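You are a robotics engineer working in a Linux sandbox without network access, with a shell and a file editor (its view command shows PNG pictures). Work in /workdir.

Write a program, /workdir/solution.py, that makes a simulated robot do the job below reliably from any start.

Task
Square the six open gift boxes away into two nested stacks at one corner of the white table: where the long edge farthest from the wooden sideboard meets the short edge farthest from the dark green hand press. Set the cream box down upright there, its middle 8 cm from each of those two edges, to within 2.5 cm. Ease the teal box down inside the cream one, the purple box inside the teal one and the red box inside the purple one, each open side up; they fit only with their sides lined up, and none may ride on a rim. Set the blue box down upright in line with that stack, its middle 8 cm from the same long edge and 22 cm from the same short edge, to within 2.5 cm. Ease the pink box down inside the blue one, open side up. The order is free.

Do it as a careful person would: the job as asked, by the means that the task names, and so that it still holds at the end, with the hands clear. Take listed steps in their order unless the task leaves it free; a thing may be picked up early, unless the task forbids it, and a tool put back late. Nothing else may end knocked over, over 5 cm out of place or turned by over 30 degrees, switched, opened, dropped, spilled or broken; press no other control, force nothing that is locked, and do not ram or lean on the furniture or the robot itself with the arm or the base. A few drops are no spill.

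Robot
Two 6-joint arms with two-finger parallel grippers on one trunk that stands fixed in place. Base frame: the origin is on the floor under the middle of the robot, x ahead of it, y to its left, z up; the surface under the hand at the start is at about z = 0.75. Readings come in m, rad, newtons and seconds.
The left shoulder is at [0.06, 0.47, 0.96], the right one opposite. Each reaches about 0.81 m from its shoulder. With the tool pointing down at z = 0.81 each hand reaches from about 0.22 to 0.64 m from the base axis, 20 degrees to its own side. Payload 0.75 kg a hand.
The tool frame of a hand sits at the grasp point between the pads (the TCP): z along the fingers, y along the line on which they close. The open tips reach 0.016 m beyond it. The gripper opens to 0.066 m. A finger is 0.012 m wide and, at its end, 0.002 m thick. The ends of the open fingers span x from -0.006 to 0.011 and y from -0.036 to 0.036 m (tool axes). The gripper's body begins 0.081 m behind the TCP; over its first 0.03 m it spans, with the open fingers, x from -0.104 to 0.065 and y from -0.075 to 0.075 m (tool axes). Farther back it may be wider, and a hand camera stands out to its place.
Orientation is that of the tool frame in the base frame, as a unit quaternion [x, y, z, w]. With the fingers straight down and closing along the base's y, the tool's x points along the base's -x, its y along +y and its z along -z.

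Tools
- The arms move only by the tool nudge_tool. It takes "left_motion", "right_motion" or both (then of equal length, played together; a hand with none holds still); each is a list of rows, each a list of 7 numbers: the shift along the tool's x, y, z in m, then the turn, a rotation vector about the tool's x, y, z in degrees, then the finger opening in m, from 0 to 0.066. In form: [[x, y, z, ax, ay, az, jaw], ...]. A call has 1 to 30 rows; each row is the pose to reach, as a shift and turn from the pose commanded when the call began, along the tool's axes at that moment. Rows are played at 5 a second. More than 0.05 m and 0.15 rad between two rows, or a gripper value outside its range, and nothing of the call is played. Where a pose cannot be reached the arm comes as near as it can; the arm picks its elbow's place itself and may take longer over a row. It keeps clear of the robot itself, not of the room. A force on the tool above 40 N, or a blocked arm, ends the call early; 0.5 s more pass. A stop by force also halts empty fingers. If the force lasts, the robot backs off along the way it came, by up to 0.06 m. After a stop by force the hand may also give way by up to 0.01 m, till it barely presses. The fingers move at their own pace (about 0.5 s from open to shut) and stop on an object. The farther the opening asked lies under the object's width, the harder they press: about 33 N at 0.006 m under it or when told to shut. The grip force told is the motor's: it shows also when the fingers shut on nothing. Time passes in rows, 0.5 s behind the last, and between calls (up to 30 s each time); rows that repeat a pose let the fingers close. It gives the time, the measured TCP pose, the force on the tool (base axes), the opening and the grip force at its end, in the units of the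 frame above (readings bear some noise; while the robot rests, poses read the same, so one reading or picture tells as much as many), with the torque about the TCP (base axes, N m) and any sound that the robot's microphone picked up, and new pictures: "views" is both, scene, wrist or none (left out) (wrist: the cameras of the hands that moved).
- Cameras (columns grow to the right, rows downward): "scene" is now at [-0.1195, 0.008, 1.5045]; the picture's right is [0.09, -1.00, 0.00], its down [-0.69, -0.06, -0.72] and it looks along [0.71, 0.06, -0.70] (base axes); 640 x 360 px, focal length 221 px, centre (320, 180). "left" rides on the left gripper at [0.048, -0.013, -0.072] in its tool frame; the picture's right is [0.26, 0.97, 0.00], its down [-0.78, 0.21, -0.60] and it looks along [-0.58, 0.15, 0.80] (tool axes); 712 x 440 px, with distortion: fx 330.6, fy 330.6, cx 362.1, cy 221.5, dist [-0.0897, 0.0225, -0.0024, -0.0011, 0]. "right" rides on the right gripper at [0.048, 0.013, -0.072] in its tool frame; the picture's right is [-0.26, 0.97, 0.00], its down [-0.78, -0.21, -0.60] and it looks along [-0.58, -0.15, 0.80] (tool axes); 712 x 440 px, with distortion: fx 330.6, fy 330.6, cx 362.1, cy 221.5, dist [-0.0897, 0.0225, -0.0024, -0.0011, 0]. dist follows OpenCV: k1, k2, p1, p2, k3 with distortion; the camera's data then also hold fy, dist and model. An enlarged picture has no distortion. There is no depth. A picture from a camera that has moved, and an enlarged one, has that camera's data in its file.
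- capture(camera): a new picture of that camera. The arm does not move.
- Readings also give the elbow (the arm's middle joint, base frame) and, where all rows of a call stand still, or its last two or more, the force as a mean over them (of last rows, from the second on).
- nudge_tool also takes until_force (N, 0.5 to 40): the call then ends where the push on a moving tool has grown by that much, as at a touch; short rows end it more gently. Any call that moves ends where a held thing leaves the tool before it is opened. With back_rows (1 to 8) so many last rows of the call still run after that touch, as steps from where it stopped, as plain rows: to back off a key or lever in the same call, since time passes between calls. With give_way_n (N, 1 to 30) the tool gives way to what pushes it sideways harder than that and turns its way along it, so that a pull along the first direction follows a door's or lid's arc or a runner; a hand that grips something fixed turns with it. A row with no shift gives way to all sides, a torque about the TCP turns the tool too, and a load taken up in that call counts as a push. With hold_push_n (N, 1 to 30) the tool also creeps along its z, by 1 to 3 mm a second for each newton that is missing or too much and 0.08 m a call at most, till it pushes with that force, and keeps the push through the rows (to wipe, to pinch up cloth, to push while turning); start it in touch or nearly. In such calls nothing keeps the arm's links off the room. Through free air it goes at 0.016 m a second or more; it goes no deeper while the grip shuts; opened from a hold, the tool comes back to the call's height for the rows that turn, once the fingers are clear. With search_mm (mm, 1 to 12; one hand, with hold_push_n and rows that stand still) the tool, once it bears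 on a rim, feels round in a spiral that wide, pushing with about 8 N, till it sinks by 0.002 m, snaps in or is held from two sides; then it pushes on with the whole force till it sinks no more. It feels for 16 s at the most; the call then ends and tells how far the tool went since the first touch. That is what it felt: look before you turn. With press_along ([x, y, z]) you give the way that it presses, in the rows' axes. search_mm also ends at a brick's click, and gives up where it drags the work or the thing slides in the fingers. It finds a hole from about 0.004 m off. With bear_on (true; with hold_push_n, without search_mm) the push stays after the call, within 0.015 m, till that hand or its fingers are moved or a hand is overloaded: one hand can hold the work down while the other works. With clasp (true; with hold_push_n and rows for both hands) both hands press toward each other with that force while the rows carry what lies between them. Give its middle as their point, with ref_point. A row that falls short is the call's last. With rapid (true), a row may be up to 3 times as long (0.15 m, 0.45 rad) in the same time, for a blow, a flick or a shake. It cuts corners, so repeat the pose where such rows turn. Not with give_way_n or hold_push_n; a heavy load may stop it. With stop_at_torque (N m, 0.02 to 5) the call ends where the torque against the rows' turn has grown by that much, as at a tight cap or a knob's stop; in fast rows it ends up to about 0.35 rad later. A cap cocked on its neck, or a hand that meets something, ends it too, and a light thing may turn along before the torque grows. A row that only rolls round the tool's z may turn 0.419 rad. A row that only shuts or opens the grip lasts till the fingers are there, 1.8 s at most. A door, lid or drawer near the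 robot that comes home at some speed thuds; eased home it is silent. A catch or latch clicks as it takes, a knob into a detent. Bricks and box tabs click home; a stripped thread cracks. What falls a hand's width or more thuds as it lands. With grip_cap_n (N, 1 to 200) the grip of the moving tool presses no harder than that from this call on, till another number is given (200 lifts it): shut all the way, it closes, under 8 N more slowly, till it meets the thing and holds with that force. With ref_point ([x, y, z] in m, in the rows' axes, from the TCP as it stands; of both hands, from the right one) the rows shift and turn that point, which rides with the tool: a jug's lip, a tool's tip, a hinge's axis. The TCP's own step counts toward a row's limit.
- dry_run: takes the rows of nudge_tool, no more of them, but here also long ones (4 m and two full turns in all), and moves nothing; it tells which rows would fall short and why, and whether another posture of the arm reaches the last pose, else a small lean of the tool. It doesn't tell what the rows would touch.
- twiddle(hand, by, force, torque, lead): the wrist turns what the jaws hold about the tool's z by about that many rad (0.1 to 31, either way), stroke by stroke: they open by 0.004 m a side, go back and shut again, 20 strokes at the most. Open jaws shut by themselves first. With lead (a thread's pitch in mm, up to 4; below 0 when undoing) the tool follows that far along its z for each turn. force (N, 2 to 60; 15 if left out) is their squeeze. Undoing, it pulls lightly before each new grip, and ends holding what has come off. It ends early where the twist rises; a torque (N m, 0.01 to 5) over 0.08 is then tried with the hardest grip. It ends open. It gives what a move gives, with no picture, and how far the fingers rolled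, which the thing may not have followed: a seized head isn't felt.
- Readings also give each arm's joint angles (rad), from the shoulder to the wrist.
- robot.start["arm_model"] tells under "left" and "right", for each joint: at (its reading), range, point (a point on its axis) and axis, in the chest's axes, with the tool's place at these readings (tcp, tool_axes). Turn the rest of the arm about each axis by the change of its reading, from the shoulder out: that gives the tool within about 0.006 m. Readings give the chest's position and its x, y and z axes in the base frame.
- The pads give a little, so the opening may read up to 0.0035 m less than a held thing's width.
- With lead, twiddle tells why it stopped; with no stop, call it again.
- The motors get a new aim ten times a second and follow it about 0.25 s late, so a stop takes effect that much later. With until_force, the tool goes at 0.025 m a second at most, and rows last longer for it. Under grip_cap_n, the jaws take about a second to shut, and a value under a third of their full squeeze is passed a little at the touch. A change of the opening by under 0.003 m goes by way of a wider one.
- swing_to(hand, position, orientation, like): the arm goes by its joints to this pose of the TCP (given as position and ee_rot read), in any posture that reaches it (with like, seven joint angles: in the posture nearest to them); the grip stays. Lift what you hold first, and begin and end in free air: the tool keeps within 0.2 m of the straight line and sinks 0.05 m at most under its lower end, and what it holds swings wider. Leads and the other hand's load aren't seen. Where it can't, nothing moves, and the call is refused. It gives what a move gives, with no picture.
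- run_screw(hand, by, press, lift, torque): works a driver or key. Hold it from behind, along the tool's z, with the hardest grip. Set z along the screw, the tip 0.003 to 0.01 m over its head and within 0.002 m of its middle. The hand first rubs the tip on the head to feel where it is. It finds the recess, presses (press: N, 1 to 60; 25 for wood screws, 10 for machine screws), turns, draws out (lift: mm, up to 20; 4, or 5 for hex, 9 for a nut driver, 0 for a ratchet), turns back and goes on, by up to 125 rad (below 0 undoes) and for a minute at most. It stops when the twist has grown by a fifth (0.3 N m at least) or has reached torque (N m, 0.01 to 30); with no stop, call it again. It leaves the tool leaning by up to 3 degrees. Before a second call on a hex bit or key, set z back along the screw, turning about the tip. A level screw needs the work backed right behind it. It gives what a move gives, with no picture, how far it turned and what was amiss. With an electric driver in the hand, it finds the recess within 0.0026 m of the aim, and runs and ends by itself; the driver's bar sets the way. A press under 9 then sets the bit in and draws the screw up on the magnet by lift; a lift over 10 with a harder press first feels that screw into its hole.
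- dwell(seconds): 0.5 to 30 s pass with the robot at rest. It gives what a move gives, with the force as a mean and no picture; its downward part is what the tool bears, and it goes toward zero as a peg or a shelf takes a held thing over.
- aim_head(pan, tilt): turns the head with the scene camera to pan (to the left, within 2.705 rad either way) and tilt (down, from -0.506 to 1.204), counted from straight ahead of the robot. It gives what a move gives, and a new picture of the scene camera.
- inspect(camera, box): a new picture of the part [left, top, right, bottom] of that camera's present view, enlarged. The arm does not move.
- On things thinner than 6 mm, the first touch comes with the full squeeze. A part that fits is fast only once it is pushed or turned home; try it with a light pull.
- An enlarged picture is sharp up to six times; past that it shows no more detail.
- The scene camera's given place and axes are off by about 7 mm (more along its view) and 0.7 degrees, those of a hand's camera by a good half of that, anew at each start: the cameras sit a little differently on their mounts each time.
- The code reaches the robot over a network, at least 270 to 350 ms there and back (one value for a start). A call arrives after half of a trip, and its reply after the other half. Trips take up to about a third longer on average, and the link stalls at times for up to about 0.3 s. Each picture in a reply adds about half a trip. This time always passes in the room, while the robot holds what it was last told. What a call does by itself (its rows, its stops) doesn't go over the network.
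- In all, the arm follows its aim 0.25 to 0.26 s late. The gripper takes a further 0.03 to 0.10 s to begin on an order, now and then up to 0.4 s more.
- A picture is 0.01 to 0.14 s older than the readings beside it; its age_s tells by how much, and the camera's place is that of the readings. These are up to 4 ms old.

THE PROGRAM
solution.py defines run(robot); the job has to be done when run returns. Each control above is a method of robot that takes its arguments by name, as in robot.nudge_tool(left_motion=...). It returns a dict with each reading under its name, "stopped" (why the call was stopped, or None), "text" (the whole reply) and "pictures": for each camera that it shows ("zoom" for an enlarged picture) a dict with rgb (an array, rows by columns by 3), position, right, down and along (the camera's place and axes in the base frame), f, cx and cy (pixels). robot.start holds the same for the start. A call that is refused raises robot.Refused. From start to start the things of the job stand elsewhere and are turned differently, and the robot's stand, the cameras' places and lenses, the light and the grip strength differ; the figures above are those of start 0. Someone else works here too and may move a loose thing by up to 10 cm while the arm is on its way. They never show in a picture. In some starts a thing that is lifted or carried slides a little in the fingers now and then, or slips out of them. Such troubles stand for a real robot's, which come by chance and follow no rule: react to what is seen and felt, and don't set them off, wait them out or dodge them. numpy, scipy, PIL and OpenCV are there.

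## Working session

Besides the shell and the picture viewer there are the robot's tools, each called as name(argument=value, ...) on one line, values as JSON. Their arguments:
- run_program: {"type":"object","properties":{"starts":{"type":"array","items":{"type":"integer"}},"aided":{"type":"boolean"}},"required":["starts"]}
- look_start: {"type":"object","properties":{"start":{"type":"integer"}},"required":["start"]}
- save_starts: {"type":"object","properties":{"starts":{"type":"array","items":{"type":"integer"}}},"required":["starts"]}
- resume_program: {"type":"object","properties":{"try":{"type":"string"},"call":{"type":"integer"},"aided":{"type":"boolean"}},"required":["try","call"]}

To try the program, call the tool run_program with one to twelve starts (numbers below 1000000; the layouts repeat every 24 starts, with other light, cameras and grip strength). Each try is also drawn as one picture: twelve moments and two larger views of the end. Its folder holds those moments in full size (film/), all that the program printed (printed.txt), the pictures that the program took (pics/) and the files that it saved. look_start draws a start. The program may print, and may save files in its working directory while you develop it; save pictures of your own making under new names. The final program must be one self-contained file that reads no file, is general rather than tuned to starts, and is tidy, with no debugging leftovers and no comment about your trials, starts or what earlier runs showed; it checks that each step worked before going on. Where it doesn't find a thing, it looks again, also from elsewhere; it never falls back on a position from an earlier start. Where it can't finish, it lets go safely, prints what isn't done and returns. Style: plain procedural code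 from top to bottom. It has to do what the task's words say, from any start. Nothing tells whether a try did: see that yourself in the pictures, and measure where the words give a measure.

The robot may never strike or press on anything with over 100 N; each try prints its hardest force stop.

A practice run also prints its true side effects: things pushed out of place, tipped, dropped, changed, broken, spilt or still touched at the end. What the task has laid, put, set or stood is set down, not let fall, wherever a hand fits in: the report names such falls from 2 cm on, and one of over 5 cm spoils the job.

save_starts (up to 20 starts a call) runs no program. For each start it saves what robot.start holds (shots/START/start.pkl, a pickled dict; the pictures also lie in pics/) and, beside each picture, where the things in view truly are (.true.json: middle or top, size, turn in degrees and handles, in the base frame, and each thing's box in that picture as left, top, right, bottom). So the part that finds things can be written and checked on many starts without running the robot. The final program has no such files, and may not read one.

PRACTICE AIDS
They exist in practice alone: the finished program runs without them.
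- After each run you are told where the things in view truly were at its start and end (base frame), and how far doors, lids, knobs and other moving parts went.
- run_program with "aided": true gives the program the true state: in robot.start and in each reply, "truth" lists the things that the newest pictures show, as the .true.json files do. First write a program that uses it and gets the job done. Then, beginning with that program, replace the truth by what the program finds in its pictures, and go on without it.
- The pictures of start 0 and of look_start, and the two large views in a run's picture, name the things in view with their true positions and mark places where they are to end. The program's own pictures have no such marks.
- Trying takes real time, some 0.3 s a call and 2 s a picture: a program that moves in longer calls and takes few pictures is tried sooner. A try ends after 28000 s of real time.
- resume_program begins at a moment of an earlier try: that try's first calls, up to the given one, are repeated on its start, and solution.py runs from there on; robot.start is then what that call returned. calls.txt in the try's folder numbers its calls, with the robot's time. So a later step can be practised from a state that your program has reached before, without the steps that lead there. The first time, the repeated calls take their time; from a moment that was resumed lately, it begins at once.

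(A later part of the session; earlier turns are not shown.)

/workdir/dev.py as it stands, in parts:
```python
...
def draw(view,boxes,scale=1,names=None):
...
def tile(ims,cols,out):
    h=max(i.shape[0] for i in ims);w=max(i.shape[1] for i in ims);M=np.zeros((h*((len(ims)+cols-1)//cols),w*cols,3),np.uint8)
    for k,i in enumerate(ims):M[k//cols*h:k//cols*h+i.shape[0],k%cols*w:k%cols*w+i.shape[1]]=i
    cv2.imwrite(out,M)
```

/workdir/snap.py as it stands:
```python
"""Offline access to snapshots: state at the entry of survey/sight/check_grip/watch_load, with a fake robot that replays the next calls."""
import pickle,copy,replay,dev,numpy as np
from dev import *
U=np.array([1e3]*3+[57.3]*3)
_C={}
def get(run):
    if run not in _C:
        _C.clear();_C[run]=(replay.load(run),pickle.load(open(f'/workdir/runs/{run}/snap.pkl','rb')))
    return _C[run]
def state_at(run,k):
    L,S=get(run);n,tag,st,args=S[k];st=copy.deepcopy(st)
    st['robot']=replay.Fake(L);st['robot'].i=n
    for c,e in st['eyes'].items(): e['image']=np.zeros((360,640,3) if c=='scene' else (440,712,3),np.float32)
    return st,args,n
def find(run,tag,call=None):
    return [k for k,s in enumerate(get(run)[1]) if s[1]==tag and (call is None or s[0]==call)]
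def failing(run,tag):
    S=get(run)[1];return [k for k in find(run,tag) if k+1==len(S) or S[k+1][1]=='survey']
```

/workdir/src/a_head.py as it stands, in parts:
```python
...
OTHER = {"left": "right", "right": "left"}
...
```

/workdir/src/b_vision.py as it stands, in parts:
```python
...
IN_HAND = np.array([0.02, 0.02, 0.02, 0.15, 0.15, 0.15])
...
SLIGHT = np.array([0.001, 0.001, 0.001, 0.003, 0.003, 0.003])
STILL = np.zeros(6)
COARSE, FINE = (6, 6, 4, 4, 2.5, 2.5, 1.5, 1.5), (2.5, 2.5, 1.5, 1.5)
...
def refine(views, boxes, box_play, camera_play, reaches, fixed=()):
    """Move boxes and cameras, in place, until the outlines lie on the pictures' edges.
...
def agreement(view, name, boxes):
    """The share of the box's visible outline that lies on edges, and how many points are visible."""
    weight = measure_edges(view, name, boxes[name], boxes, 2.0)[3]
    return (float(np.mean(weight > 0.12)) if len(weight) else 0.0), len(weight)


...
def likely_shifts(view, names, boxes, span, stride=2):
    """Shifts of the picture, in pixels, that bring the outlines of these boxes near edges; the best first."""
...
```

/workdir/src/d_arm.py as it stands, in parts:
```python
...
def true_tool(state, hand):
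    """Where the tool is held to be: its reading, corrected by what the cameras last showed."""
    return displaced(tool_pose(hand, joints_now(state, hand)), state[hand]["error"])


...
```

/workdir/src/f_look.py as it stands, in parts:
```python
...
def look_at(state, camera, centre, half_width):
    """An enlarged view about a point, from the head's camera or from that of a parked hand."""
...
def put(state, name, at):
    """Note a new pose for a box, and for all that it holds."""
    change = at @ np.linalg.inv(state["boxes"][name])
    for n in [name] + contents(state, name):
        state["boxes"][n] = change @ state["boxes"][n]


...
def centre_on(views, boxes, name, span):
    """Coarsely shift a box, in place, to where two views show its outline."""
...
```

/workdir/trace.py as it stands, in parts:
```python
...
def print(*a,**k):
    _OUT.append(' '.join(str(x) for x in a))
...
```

```bash
cd /workdir && sed -n 1,16p runs/013_start18/printed.txt | cut -c1-200; cat > t12.py <<'EOF'
import snap,dev,sys
from snap import *
G=vars(dev);ims=[]
run='013_start18'
k=find(run,'watch_load',16)[0]
st,(hand,name,host),n=state_at(run,k);boxes=st['boxes']
put(st,name,true_tool(st,hand)@np.linalg.inv(st[hand]['grip']))
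print(boxes[name][:3,3]*1e3,[t for t in get(run)[0][17][2]['truth'] if 'large' in t['name']])
views=[look_at(st,c,boxes[name][:3,3],0.15) for c in('scene',OTHER[hand])]
ims+=[draw(v,boxes) for v in views]
print([[(round(a,1),b.tolist()) for a,b in likely_shifts(v,[name],boxes,54)] for v in views])
centre_on(views,boxes,name,54);print(boxes[name][:3,3]*1e3)
ims+=[draw(v,boxes) for v in views]
refine(views,boxes,{name:IN_HAND/2},[STILL,SLIGHT],(10,10)+COARSE,[n for n in boxes if n!=name]);print(boxes[name][:3,3]*1e3,[agreement(v,name,boxes) for v in views])
ims+=[draw(v,boxes) for v in views]
tile(ims,2,'v/a.png')
EOF
python3 t12.py
```

```text
#8 survey t=5 corner [231.6 226.4] {} errL [ 2.1 -6.1  1.7 -2.8  2.   1.6] errR [ 7.5  1.6 -4.7 -2.5 -2.1  0.2]
      red [ 385.4 -272.5  750. ] -29.8 tilt 0.0 0.96:142/0.73:142/0.00:0
      pink [ 475.2 -122.2  750. ] -3.9 tilt 0.0 0.85:142/0.54:108/0.96:142
      purple [444.6  13.6 750. ] 17.4 tilt 0.0 0.67:140/0.74:132/0.74:142
      teal [455.4 172.3 750. ] -5.8 tilt 0.0 0.78:142/0.71:142/0.81:124
      blue [602.4 193.  750. ] 6.6 tilt 0.0 0.90:141/0.80:94/0.92:142
      cream [308.5 -37.5 750. ] -10.1 tilt 0.0 0.80:158/0.52:88/0.68:96
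#8 SHIFT cream -> [312.5 147.3] left cost 0.0 lean 0 q [ 1.1  0.8  1.3 -0.   1.1 -2.3] [ 0.8  0.4  2.  -0.   0.7 -2.3] mount [ 0.1 -4.8 -1.8] {-1: 2, 1: 2}
#9   sight cream 0.93:112 err [4.5 6.4 1.1 1.  2.8 3.1] miss [ 3.2 11.5 93.7  3.7  0.8  1.4]
#10   sight cream 0.93:99 err [5.7 6.7 0.7 0.8 2.7 3.4] miss [ 0.9 -0.4 48.5 -0.3 -0.2  0.1]
#11   sight cream 0.76:89 err [5.1 6.3 1.  0.6 2.8 3.4] miss [-0.1  0.4 25.2 -0.3 -0.2  0.1]
#12   sight cream 0.64:72 err [5.  6.2 1.1 0.8 2.5 3.4] miss [-0.3 -1.4  2.   0.1 -0.5  0. ]
#13   sight cream 0.65:72 err [5.4 5.7 0.2 0.9 2.9 3.3] miss [ 0.4 -1.  -0.1  0.2  0.1 -0.2]
#14   grip cream 0.81:42 w 2.1 change [-0.1  0.4 -0.4  0.5  0.1 -0. ] depth 14.5 wall -1.4
#15   grip cream 0.65:40 w 2.1 change [-0.1 -0.5 -0.3  0.7  0.  -0. ] depth 14.9 wall -1.5
#16   grip cream 0.71:41 w 2.1 change [ 0.1  0.   0.2  0.   0.2 -0. ] depth 14.7 wall -1.5
[311.69 145.79 836.6 ] [{'name': 'large gift box', 'centre': [0.306, 0.144, 0.858], 'size': [0.111, 0.111, 0.042], 'yaw': -90.0, 'tilt': 1, 'foot_top_z': [0.835, 0.881]}]
[[(np.float64(113.4), [4, 12]), (np.float64(58.5), [10, -36]), (np.float64(40.3), [-26, -40])], [(np.float64(73.9), [2, -4]), (np.float64(45.4), [-36, 6]), (np.float64(24.9), [-42, -14])]]
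[308.91 144.12 834.46]
[305.57 142.47 836.14] [(0.8623188405797102, 138), (0.30303030303030304, 99)]
```

View /workdir/v/a.png

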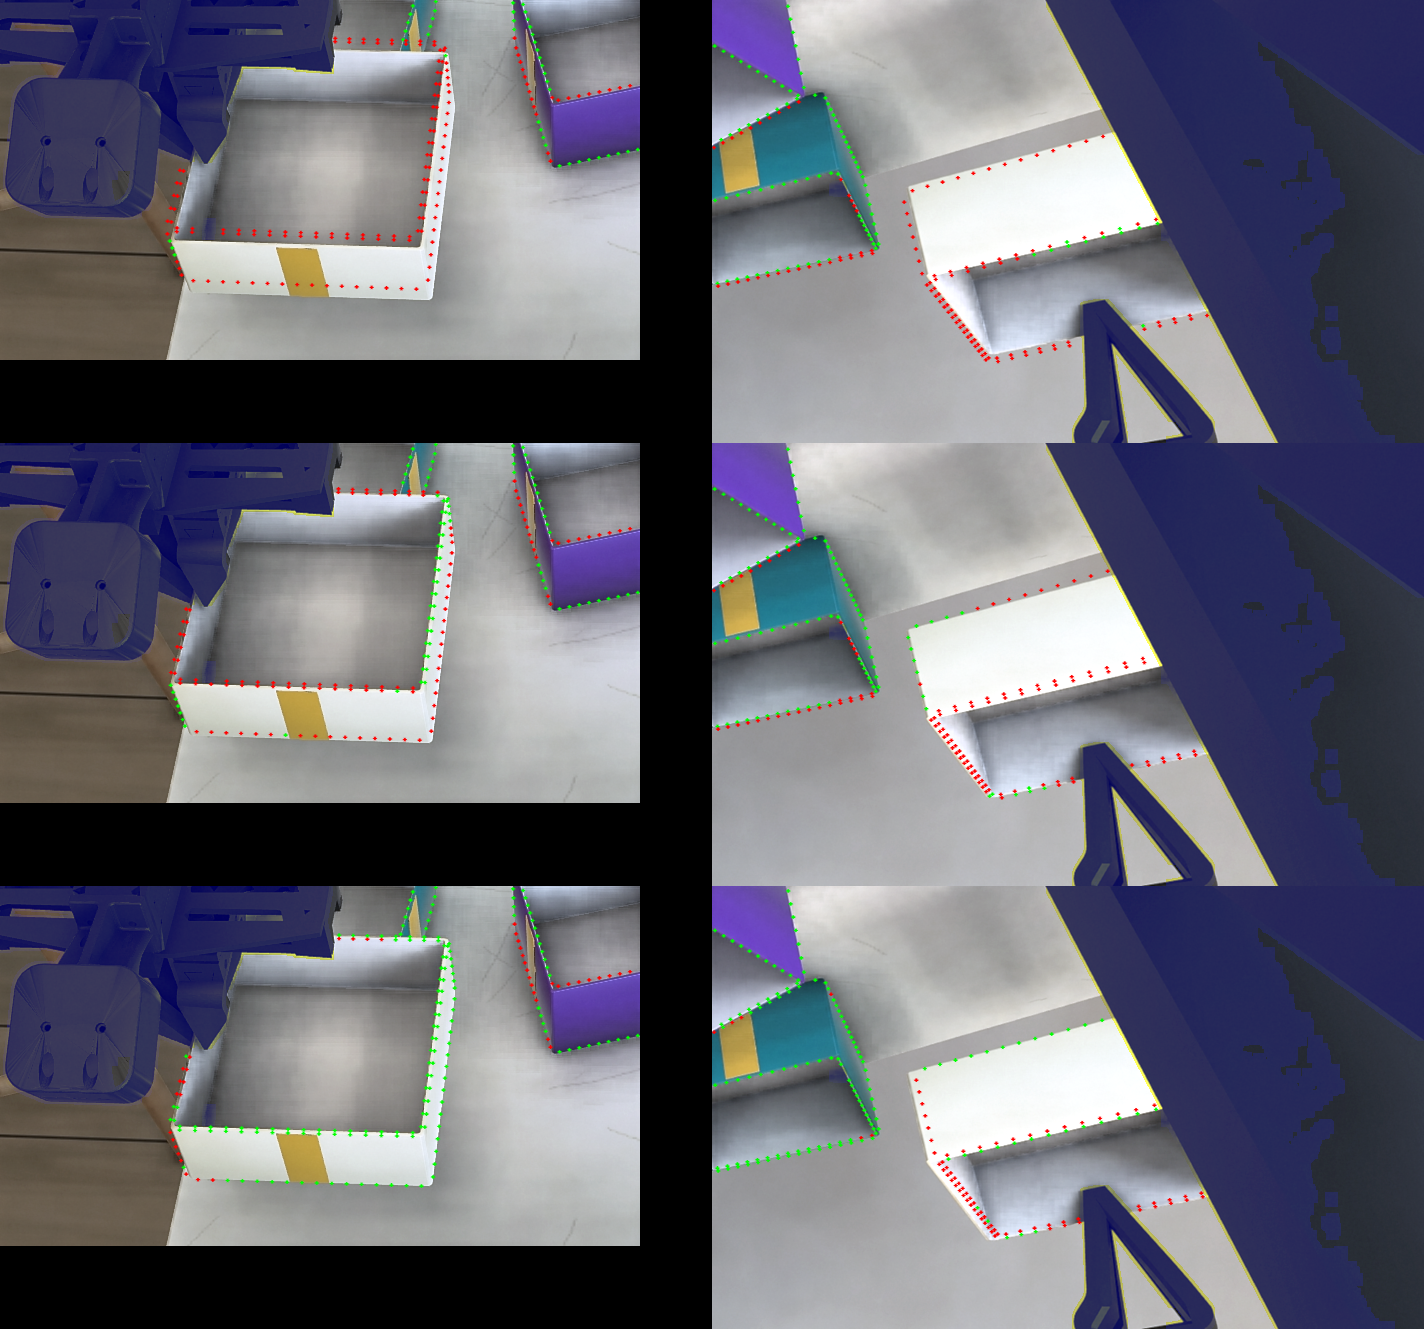

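```bash
cd /workdir; ls; wc -l src/*.py; cat build.sh; cat src/a_head.py src/b_vision.py
```

```text
build.sh
dev.py
exp
exp_spread.py
mont.py
pics
replay.py
runs
shots
snap.py
solution.py
src
src_v1
start0
t1.py
t10.py
t11.py
t12.py
t13.py
t2.py
t3.py
t4.py
t5.py
t6.py
t7.py
t8.py
t9.py
tab.py
trace.py
v
  102 src/a_head.py
  259 src/b_vision.py
  195 src/c_find.py
  155 src/d_arm.py
  153 src/e_plan.py
  210 src/f_look.py
  151 src/g_carry.py
   70 src/h_run.py
 1295 total
#!/bin/bash
cd /workdir
cat src/*.py > solution.py
if [ "$1" != final ]; then cat trace.py >> solution.py; fi
python3 -c "import ast;ast.parse(open('/workdir/solution.py').read())" && wc -l solution.py
"""Square six open gift boxes away into two nested stacks at a corner of the table.

A box is wider than the gripper, so it is carried by a pinch on one wall or, if it has to sink
below its host's rim, by fingers spread inside it. Boxes are found by fitting their known shape
to pictures. The hand's own camera guides each grip; the head camera and the camera of the idle
hand together guide each box into its place. The whole table is looked over again after every move.
Poses are 4 x 4 matrices; a box's pose is that of the middle of its underside.
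"""
import cv2
import numpy as np
from scipy.optimize import least_squares
from scipy.spatial.transform import Rotation

TABLE_Z = 0.75
# Half width, height (m) and hue (degrees) of each box.
BOXES = {
    "cream": (0.0550, 0.042, 58), "teal": (0.0500, 0.047, 187), "purple": (0.0450, 0.057, 260),
    "red": (0.0400, 0.037, 1), "blue": (0.0450, 0.047, 225), "pink": (0.0400, 0.037, 338),
}
WALL, FLOOR, ROUNDING = 0.0025, 0.0035, 0.001
UP = np.array([0.0, 0.0, 1.0])
SIDES = np.array([[1.0, 0, 0], [0, 1.0, 0], [-1.0, 0, 0], [0, -1.0, 0]])
# What goes inside what, and where the two outer boxes go: from the long edge and from the short edge.
HOSTS = {"teal": "cream", "purple": "teal", "red": "purple", "pink": "blue"}
PLACES = {"cream": (0.08, 0.08), "blue": (0.08, 0.22)}

# The robot: the sense of each arm's joints, its links, and the gripper in the tool frame.
SENSE = {"left": -1.0, "right": 1.0}
OTHER = {"left": "right", "right": "left"}
UPPER_ARM, CRANK, FOREARM, HAND = 0.30585, 0.196, 0.3, 0.1997
WIDE_OPEN = 0.066
TIP_MIDDLE, TIP_CORNER = np.array([0.0025, 0, 0.016]), np.array([0.0085, 0, 0.016])


class Setback(Exception):
    """A step did not go as planned; the scene has to be looked at afresh."""


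# ---------------------------------------------------------------- geometry

def turn(axis, angle):
    """Rotation matrix about the x (0), y (1) or z (2) axis."""
    i, j = (axis + 1) % 3, (axis + 2) % 3
    rot = np.zeros(np.shape(angle) + (3, 3)) + np.eye(3)
    rot[..., i, i] = rot[..., j, j] = np.cos(angle)
    rot[..., j, i], rot[..., i, j] = np.sin(angle), -np.sin(angle)
    return rot


def pose(position=(0, 0, 0), rotation=np.eye(3)):
    matrix = np.eye(4)
    matrix[:3, :3], matrix[:3, 3] = rotation, position
    return matrix


def upright(x, y, yaw, z=TABLE_Z):
    return pose((x, y, z), turn(2, yaw))


def apply(matrix, points):
    return points @ matrix[:3, :3].T + matrix[:3, 3]


def difference(a, b):
    """Shift and rotation vector that lead from pose a to pose b."""
    return np.r_[b[:3, 3] - a[:3, 3], Rotation.from_matrix(b[:3, :3] @ a[:3, :3].T).as_rotvec()]


def displaced(matrix, step):
    return pose(matrix[:3, 3] + step[:3], Rotation.from_rotvec(step[3:]).as_matrix() @ matrix[:3, :3])


def raised(matrix, height):
    return pose(matrix[:3, 3] + height * UP, matrix[:3, :3])


def yaw_of(matrix):
    return np.arctan2(matrix[1, 0] - matrix[0, 1], matrix[0, 0] + matrix[1, 1])


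def tilt_of(matrix):
    return np.arccos(np.clip(matrix[2, 2], -1, 1))


def square_angle(angle):
    """An angle between two squares, brought within 45 degrees."""
    return (angle + np.pi / 4) % (np.pi / 2) - np.pi / 4


def unit(vectors):
    return vectors / np.linalg.norm(vectors, axis=-1, keepdims=True)


def corners_of(name, at):
    """The four lower corners of a box, then the four upper ones."""
    lower = BOXES[name][0] * (SIDES + np.roll(SIDES, 1, 0))
    return apply(at, np.vstack([lower, lower + BOXES[name][1] * UP]))


def levelled(at, z):
    return upright(*at[:2, 3], yaw_of(at), z)


# ---------------------------------------------------------------- pictures

def camera_of(picture):
    """The pose that the robot reports for a picture's camera."""
    axes = np.column_stack([picture[k] for k in ("right", "down", "along")])
    return pose(picture["position"], Rotation.from_matrix(axes).as_matrix())


def make_view(picture, camera):
    """A white-balanced picture, with a mask that leaves out the black robot."""
    rgb = np.asarray(picture["rgb"], np.float32)
    pixels = rgb[::4, ::4].reshape(-1, 3)
    grey = pixels.mean(1)
    neutral = (np.ptp(pixels, axis=1) < 0.3 * grey) & (pixels.max(1) < 252) & (grey > 70)
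    white = np.full(3, 200.0)
    if neutral.sum() > 50:
        white = np.median(pixels[neutral & (grey >= np.median(grey[neutral]))], axis=0)
    image = (rgb / white).astype(np.float32)
    smooth = cv2.blur(image, (3, 3))
    dark = (smooth.max(2) < 0.34) & (np.ptp(smooth, axis=2) < 0.065)
    dark = cv2.morphologyEx(dark.astype(np.uint8), cv2.MORPH_OPEN, np.ones((7, 7), np.uint8))
    return {
        "camera": camera, "image": image, "f": picture["f"], "maps": {},
        "centre": np.array([picture["cx"], picture["cy"]]) - 0.5,
        "dist": np.asarray(picture.get("dist", np.zeros(5))),
        "free": 1 - cv2.dilate(dark, np.ones((7, 7), np.uint8)).astype(np.float32),
    }


def project(view, points):
    """Pixels (column, row) at which a view shows these points."""
    local = (points - view["camera"][:3, 3]) @ view["camera"][:3, :3]
    depth = np.maximum(local[..., 2], 1e-3)
    x, y = np.clip(local[..., 0] / depth, -3, 3), np.clip(local[..., 1] / depth, -3, 3)
    k1, k2, p1, p2 = view["dist"][:4]
    r2 = x * x + y * y
    radial = 1 + k1 * r2 + k2 * r2 * r2
    bent = [x * radial + 2 * p1 * x * y + p2 * (r2 + 2 * x * x),
            y * radial + 2 * p2 * x * y + p1 * (r2 + 2 * y * y)]
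    return view["centre"] + view["f"] * np.stack(bent, -1)


def sample(image, pixels, border=cv2.BORDER_CONSTANT):
    """Values of an image at a two-dimensional array of pixels."""
    return cv2.remap(image, pixels.astype(np.float32), None, cv2.INTER_LINEAR, borderMode=border)


def tint(colours, name):
    """How strongly white-balanced colours show the hue of a box."""
    hue = np.radians(BOXES[name][2])
    a = colours @ np.float32([0.816, -0.408, -0.408])
    b = colours @ np.float32([0.0, 0.707, -0.707])
    along, across = a * np.cos(hue) + b * np.sin(hue), b * np.cos(hue) - a * np.sin(hue)
    if name == "cream":
        return np.clip(along - 0.7 * np.abs(across), -0.03, 0.14).astype(np.float32)
    return np.maximum(along - 1.3 * np.abs(across), 0).astype(np.float32)


def edge_maps(view, name, blur):
    """Tint and brightness of a view, blurred, as two channels."""
    if (name, blur) not in view["maps"]:
        if name not in view["maps"]:
            view["maps"][name] = np.dstack([tint(view["image"], name), np.minimum(view["image"].mean(2), 1.5)])
        view["maps"][name, blur] = cv2.GaussianBlur(view["maps"][name], (0, 0), blur)
    return view["maps"][name, blur]


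# ---------------------------------------------------------------- fitting boxes to pictures

# How far a box or a camera may move in a fit, and the reaches in pixels of a fit's rounds.
ON_TABLE = np.array([0.02, 0.02, 0, 0, 0, 0.2])
IN_HAND = np.array([0.02, 0.02, 0.02, 0.15, 0.15, 0.15])
BETWEEN_PADS = np.array([0.004, 0.001, 0.004, 0.015, 0.08, 0.004])
HAND_PLAY = np.array([0.012, 0.012, 0.012, 0.1, 0.1, 0.1])
SLIGHT = np.array([0.001, 0.001, 0.001, 0.003, 0.003, 0.003])
STILL = np.zeros(6)
COARSE, FINE = (6, 6, 4, 4, 2.5, 2.5, 1.5, 1.5), (2.5, 2.5, 1.5, 1.5)


def hidden_by(points, eye, name, at):
    """Which points lie behind a wall or the floor of this box, as seen from the eye."""
    half, height, _ = BOXES[name]
    back = np.linalg.inv(at)
    start, ray = apply(back, points), apply(back, eye) - apply(back, points)
    hidden = np.zeros(len(points), bool)
    middle = half - WALL / 2
    for axis, level in ((0, middle), (0, -middle), (1, middle), (1, -middle), (2, FLOOR / 2)):
        t = (level - start[:, axis]) / np.where(np.abs(ray[:, axis]) < 1e-9, 1e-9, ray[:, axis])
        hit = start + t[:, None] * ray
        hidden |= ((t > 0) & (t < 1) & (np.abs(hit[:, :2]).max(1) < half + 0.001)
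                   & (hit[:, 2] > -0.001) & (hit[:, 2] < height + 0.0015))
    return hidden


def outline(view, name, at, others):
    """Visible points where the box's coloured paper ends in this view.

    Returns the points, their pixels, the direction in the picture that leads off the paper,
    and whether each lies on the rim.
    """
    half, height, _ = BOXES[name]
    eye = view["camera"][:3, 3]
    local_eye = apply(np.linalg.inv(at), eye)
    facing = SIDES @ local_eye > half
    inset, spread = half - ROUNDING, np.linspace(-0.93, 0.93, 16)[:, None]
    edges = []
    for k, out in enumerate(SIDES):
        along = SIDES[(k + 1) % 4]
        line = inset * (out + spread * along)
        rim = line + (height - ROUNDING) * UP
        if local_eye[2] > height:
            edges.append((rim, along, -out, True))
        if facing[k] != (local_eye[2] > height) or (facing[k] and name == "cream"):
            edges.append((rim, along, out if local_eye[2] > height else UP, True))
        if facing[k] != (local_eye[2] < 0):
            edges.append((line + ROUNDING * UP, along, out - UP, False))
        if facing[k] != facing[(k + 1) % 4]:
            corner = inset * (out + along) + height * np.linspace(0.1, 0.9, 7)[:, None] * UP
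            edges.append((corner, UP, out + along, False))
    axis_points = np.vstack([edge[0] for edge in edges])
    tangent, away, on_rim = (np.repeat([edge[i] for edge in edges], [len(edge[0]) for edge in edges], 0)
                             for i in (1, 2, 3))
    normal = unit(np.cross(tangent, local_eye - axis_points))
    normal *= np.sign((normal * away).sum(1))[:, None]
    inward = on_rim & ((away[:, :2] * axis_points[:, :2]).sum(1) < 0)
    points = apply(at, axis_points + ROUNDING * np.where(inward, 0.6, 1.0)[:, None] * normal)
    pixels = project(view, points)
    run = unit(project(view, points + 1e-4 * tangent @ at[:3, :3].T) - pixels + 1e-12)
    off = run[:, ::-1] * (1, -1)
    off *= np.sign((off * (project(view, points + 1e-4 * normal @ at[:3, :3].T) - pixels)).sum(1))[:, None]
    seen = (points - eye) @ view["camera"][:3, 2] > 0.02
    for other, other_at in others.items():
        if other != name:
            seen &= ~hidden_by(points, eye, other, other_at)
    return points[seen], pixels[seen], off[seen], on_rim[seen]


def edge_response(view, name, before, after, on_rim, blur):
    """Strength of the step off the box's paper between two arrays of pixels; about 1 for a clear edge."""
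    maps = edge_maps(view, name, blur)
    drop = sample(maps, before, cv2.BORDER_REPLICATE) - sample(maps, after, cv2.BORDER_REPLICATE)
    if name == "cream":
        light = np.where(on_rim[:, None], drop[..., 1], 0.6 * np.abs(drop[..., 1]))
        strength = (drop[..., 0] + 0.3 * light) / 0.03
    else:
        strength = (drop[..., 0] - 0.25 * on_rim[:, None] * np.minimum(drop[..., 1], 0)) / 0.045
    return np.maximum(strength, 0) * (sample(view["free"], (before + after) / 2) > 0.99)


def measure_edges(view, name, at, others, reach):
    """For each visible outline point, the offset in pixels to the edge found near it."""
    points, pixels, off, on_rim = outline(view, name, at, others)
    if len(points):
        usable = sample(view["free"], pixels[None])[0] > 0.99
        points, pixels, off, on_rim = points[usable], pixels[usable], off[usable], on_rim[usable]
    if not len(points):
        return points, off, np.zeros(0), np.zeros(0)
    blur = 0.7 if reach < 3 else 1.2 if reach < 8 else 2.0
    offsets = np.linspace(-2.5, 2.5, 31) * max(reach, 1.5)
    middle = pixels[:, None] + offsets[:, None] * off[:, None]
    half_step, run = (0.4 + 0.6 * blur) * off[:, None], (off[:, ::-1] * (1, -1))[:, None]
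    response = np.mean([edge_response(view, name, middle + s * run - half_step, middle + s * run + half_step,
                                      on_rim, blur) for s in (-3, -1.5, 0, 1.5, 3)], axis=0)
    left, centre, right = response[:, :-2], response[:, 1:-1], response[:, 2:]
    merit = np.tanh(centre) * np.exp(-0.5 * (offsets[1:-1] / reach) ** 2) * (centre > left) * (centre >= right)
    best = np.arange(len(points)), merit.argmax(1)
    bend = np.minimum(left[best] - 2 * centre[best] + right[best], -1e-6)
    fine = np.clip(0.5 * (left[best] - right[best]) / bend, -0.5, 0.5)
    offset = offsets[1:-1][best[1]] + fine * (offsets[1] - offsets[0])
    weight = np.tanh(centre[best]) ** 2 * (merit[best] > 0) / (1 + (offset / (0.7 * reach)) ** 2) ** 2
    return points, off, offset, weight


def refine(views, boxes, box_play, camera_play, reaches, fixed=()):
    """Move boxes and cameras, in place, until the outlines lie on the pictures' edges.

    box_play (by name) and camera_play (one for each view) hold six standard deviations, three
    for a shift and three for a turn. Boxes named in fixed are measured, but stay as they are.
    """
    names = list(box_play)
    play = np.maximum(np.concatenate([box_play[n] for n in names] + list(camera_play)), 1e-6)
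    prior = [boxes[n] for n in names] + [view["camera"] for view in views]
    for reach in reaches:
        now = [boxes[n] for n in names] + [view["camera"] for view in views]
        normal = np.diag(play ** -2.0)
        pull = np.concatenate([difference(a, b) for a, b in zip(now, prior)]) / play ** 2
        for v, view in enumerate(views):
            eye, axes = view["camera"][:3, 3], view["camera"][:3, :3]
            for name in names + list(fixed):
                points, off, offset, weight = measure_edges(view, name, boxes[name], boxes, reach)
                local = (points - eye) @ axes
                slope = np.column_stack([off, -(off * local[:, :2]).sum(1) / local[:, 2]])
                slope = view["f"] / local[:, 2:] * slope @ axes.T
                rows = np.zeros((len(points), len(play)))
                c = 6 * (len(names) + v)
                rows[:, c:c + 6] = -np.hstack([slope, np.cross(points - eye, slope)])
                if name in box_play:
                    b = 6 * names.index(name)
                    rows[:, b:b + 6] = np.hstack([slope, np.cross(points - boxes[name][:3, 3], slope)])
                weighted = rows.T * weight / max(reach, 1.0) ** 2
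                normal += weighted @ rows
                pull += weighted @ offset
        steps = np.linalg.solve(normal, pull).reshape(-1, 6)
        for name, step in zip(names, steps):
            boxes[name] = displaced(boxes[name], step)
        for view, step in zip(views, steps[len(names):]):
            view["camera"] = displaced(view["camera"], step)


def agreement(view, name, boxes):
    """The share of the box's visible outline that lies on edges, and how many points are visible."""
    weight = measure_edges(view, name, boxes[name], boxes, 2.0)[3]
    return (float(np.mean(weight > 0.12)) if len(weight) else 0.0), len(weight)


def support(views, names, boxes):
    """The share of these boxes' visible outlines that lies on edges, in the two views that agree best."""
    shares = []
    for view in views:
        share, count = np.array([agreement(view, name, boxes) for name in names]).T
        if count.sum() >= 12:
            shares.append(share @ count / count.sum())
    return np.mean(sorted(shares)[-2:]) if shares else 0.0


def likely_shifts(view, names, boxes, span, stride=2):
    """Shifts of the picture, in pixels, that bring the outlines of these boxes near edges; the best first."""
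    steps = np.arange(-(span // stride), span // stride + 1) * stride
    shifts = np.stack(np.meshgrid(steps, steps), -1)
    score = np.zeros(shifts.shape[:2])
    for name in names:
        _, pixels, off, on_rim = (part[::2] for part in outline(view, name, boxes[name], boxes))
        near = ((pixels > -span) & (pixels < np.add(view["free"].shape[::-1], span))).all(1)
        if near.any():
            middle, half_step = pixels[near, None] + shifts.reshape(-1, 2), 1.3 * off[near, None]
            response = np.tanh(edge_response(view, name, middle - half_step, middle + half_step, on_rim[near], 1.2))
            for row in response.astype(np.float32).reshape(-1, *score.shape):
                score += sum(cv2.dilate(row, np.ones((size, size), np.uint8)) for size in (3, 7))
    score = cv2.GaussianBlur(score, (0, 0), 1.0) * (1 - 0.15 * (shifts ** 2).sum(2) / span ** 2)
    peaks = np.argwhere(score >= cv2.dilate(score, np.ones((9, 9), np.uint8)))
    return sorted(((score[i, j], shifts[i, j]) for i, j in peaks), key=lambda peak: -peak[0])[:3]


def place_camera(view, boxes, box_play, span):
    """Fit a hand camera's pose, in place, to the boxes that it shows up to this many pixels off."""
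    given, trials, fits = view["camera"], [], []
    for roll in np.radians([0, -4, 4] if span > 50 else [0]):
        camera = given @ pose(rotation=turn(2, roll))
        for score, shift in likely_shifts({**view, "camera": camera}, list(boxes), boxes, span):
            swing = Rotation.from_rotvec(np.r_[shift[1], -shift[0], 0] / view["f"]).as_matrix()
            trials.append((score, camera @ pose(rotation=swing)))
    for _, camera in [(0, given)] + sorted(trials, key=lambda trial: -trial[0])[:3 if span > 50 else 2]:
        view["camera"], seen = camera, dict(boxes)
        refine([view], seen, box_play, [HAND_PLAY], (14, 14, 10, 10) + COARSE, [n for n in boxes if n not in box_play])
        matched = sum(np.prod(agreement(view, n, seen)) * (3 if n in box_play else 1) for n in boxes)
        fits.append((matched * (1 if fits else 1.05), view["camera"], seen))
    _, view["camera"], seen = max(fits, key=lambda fit: fit[0])
    boxes.update(seen)
```

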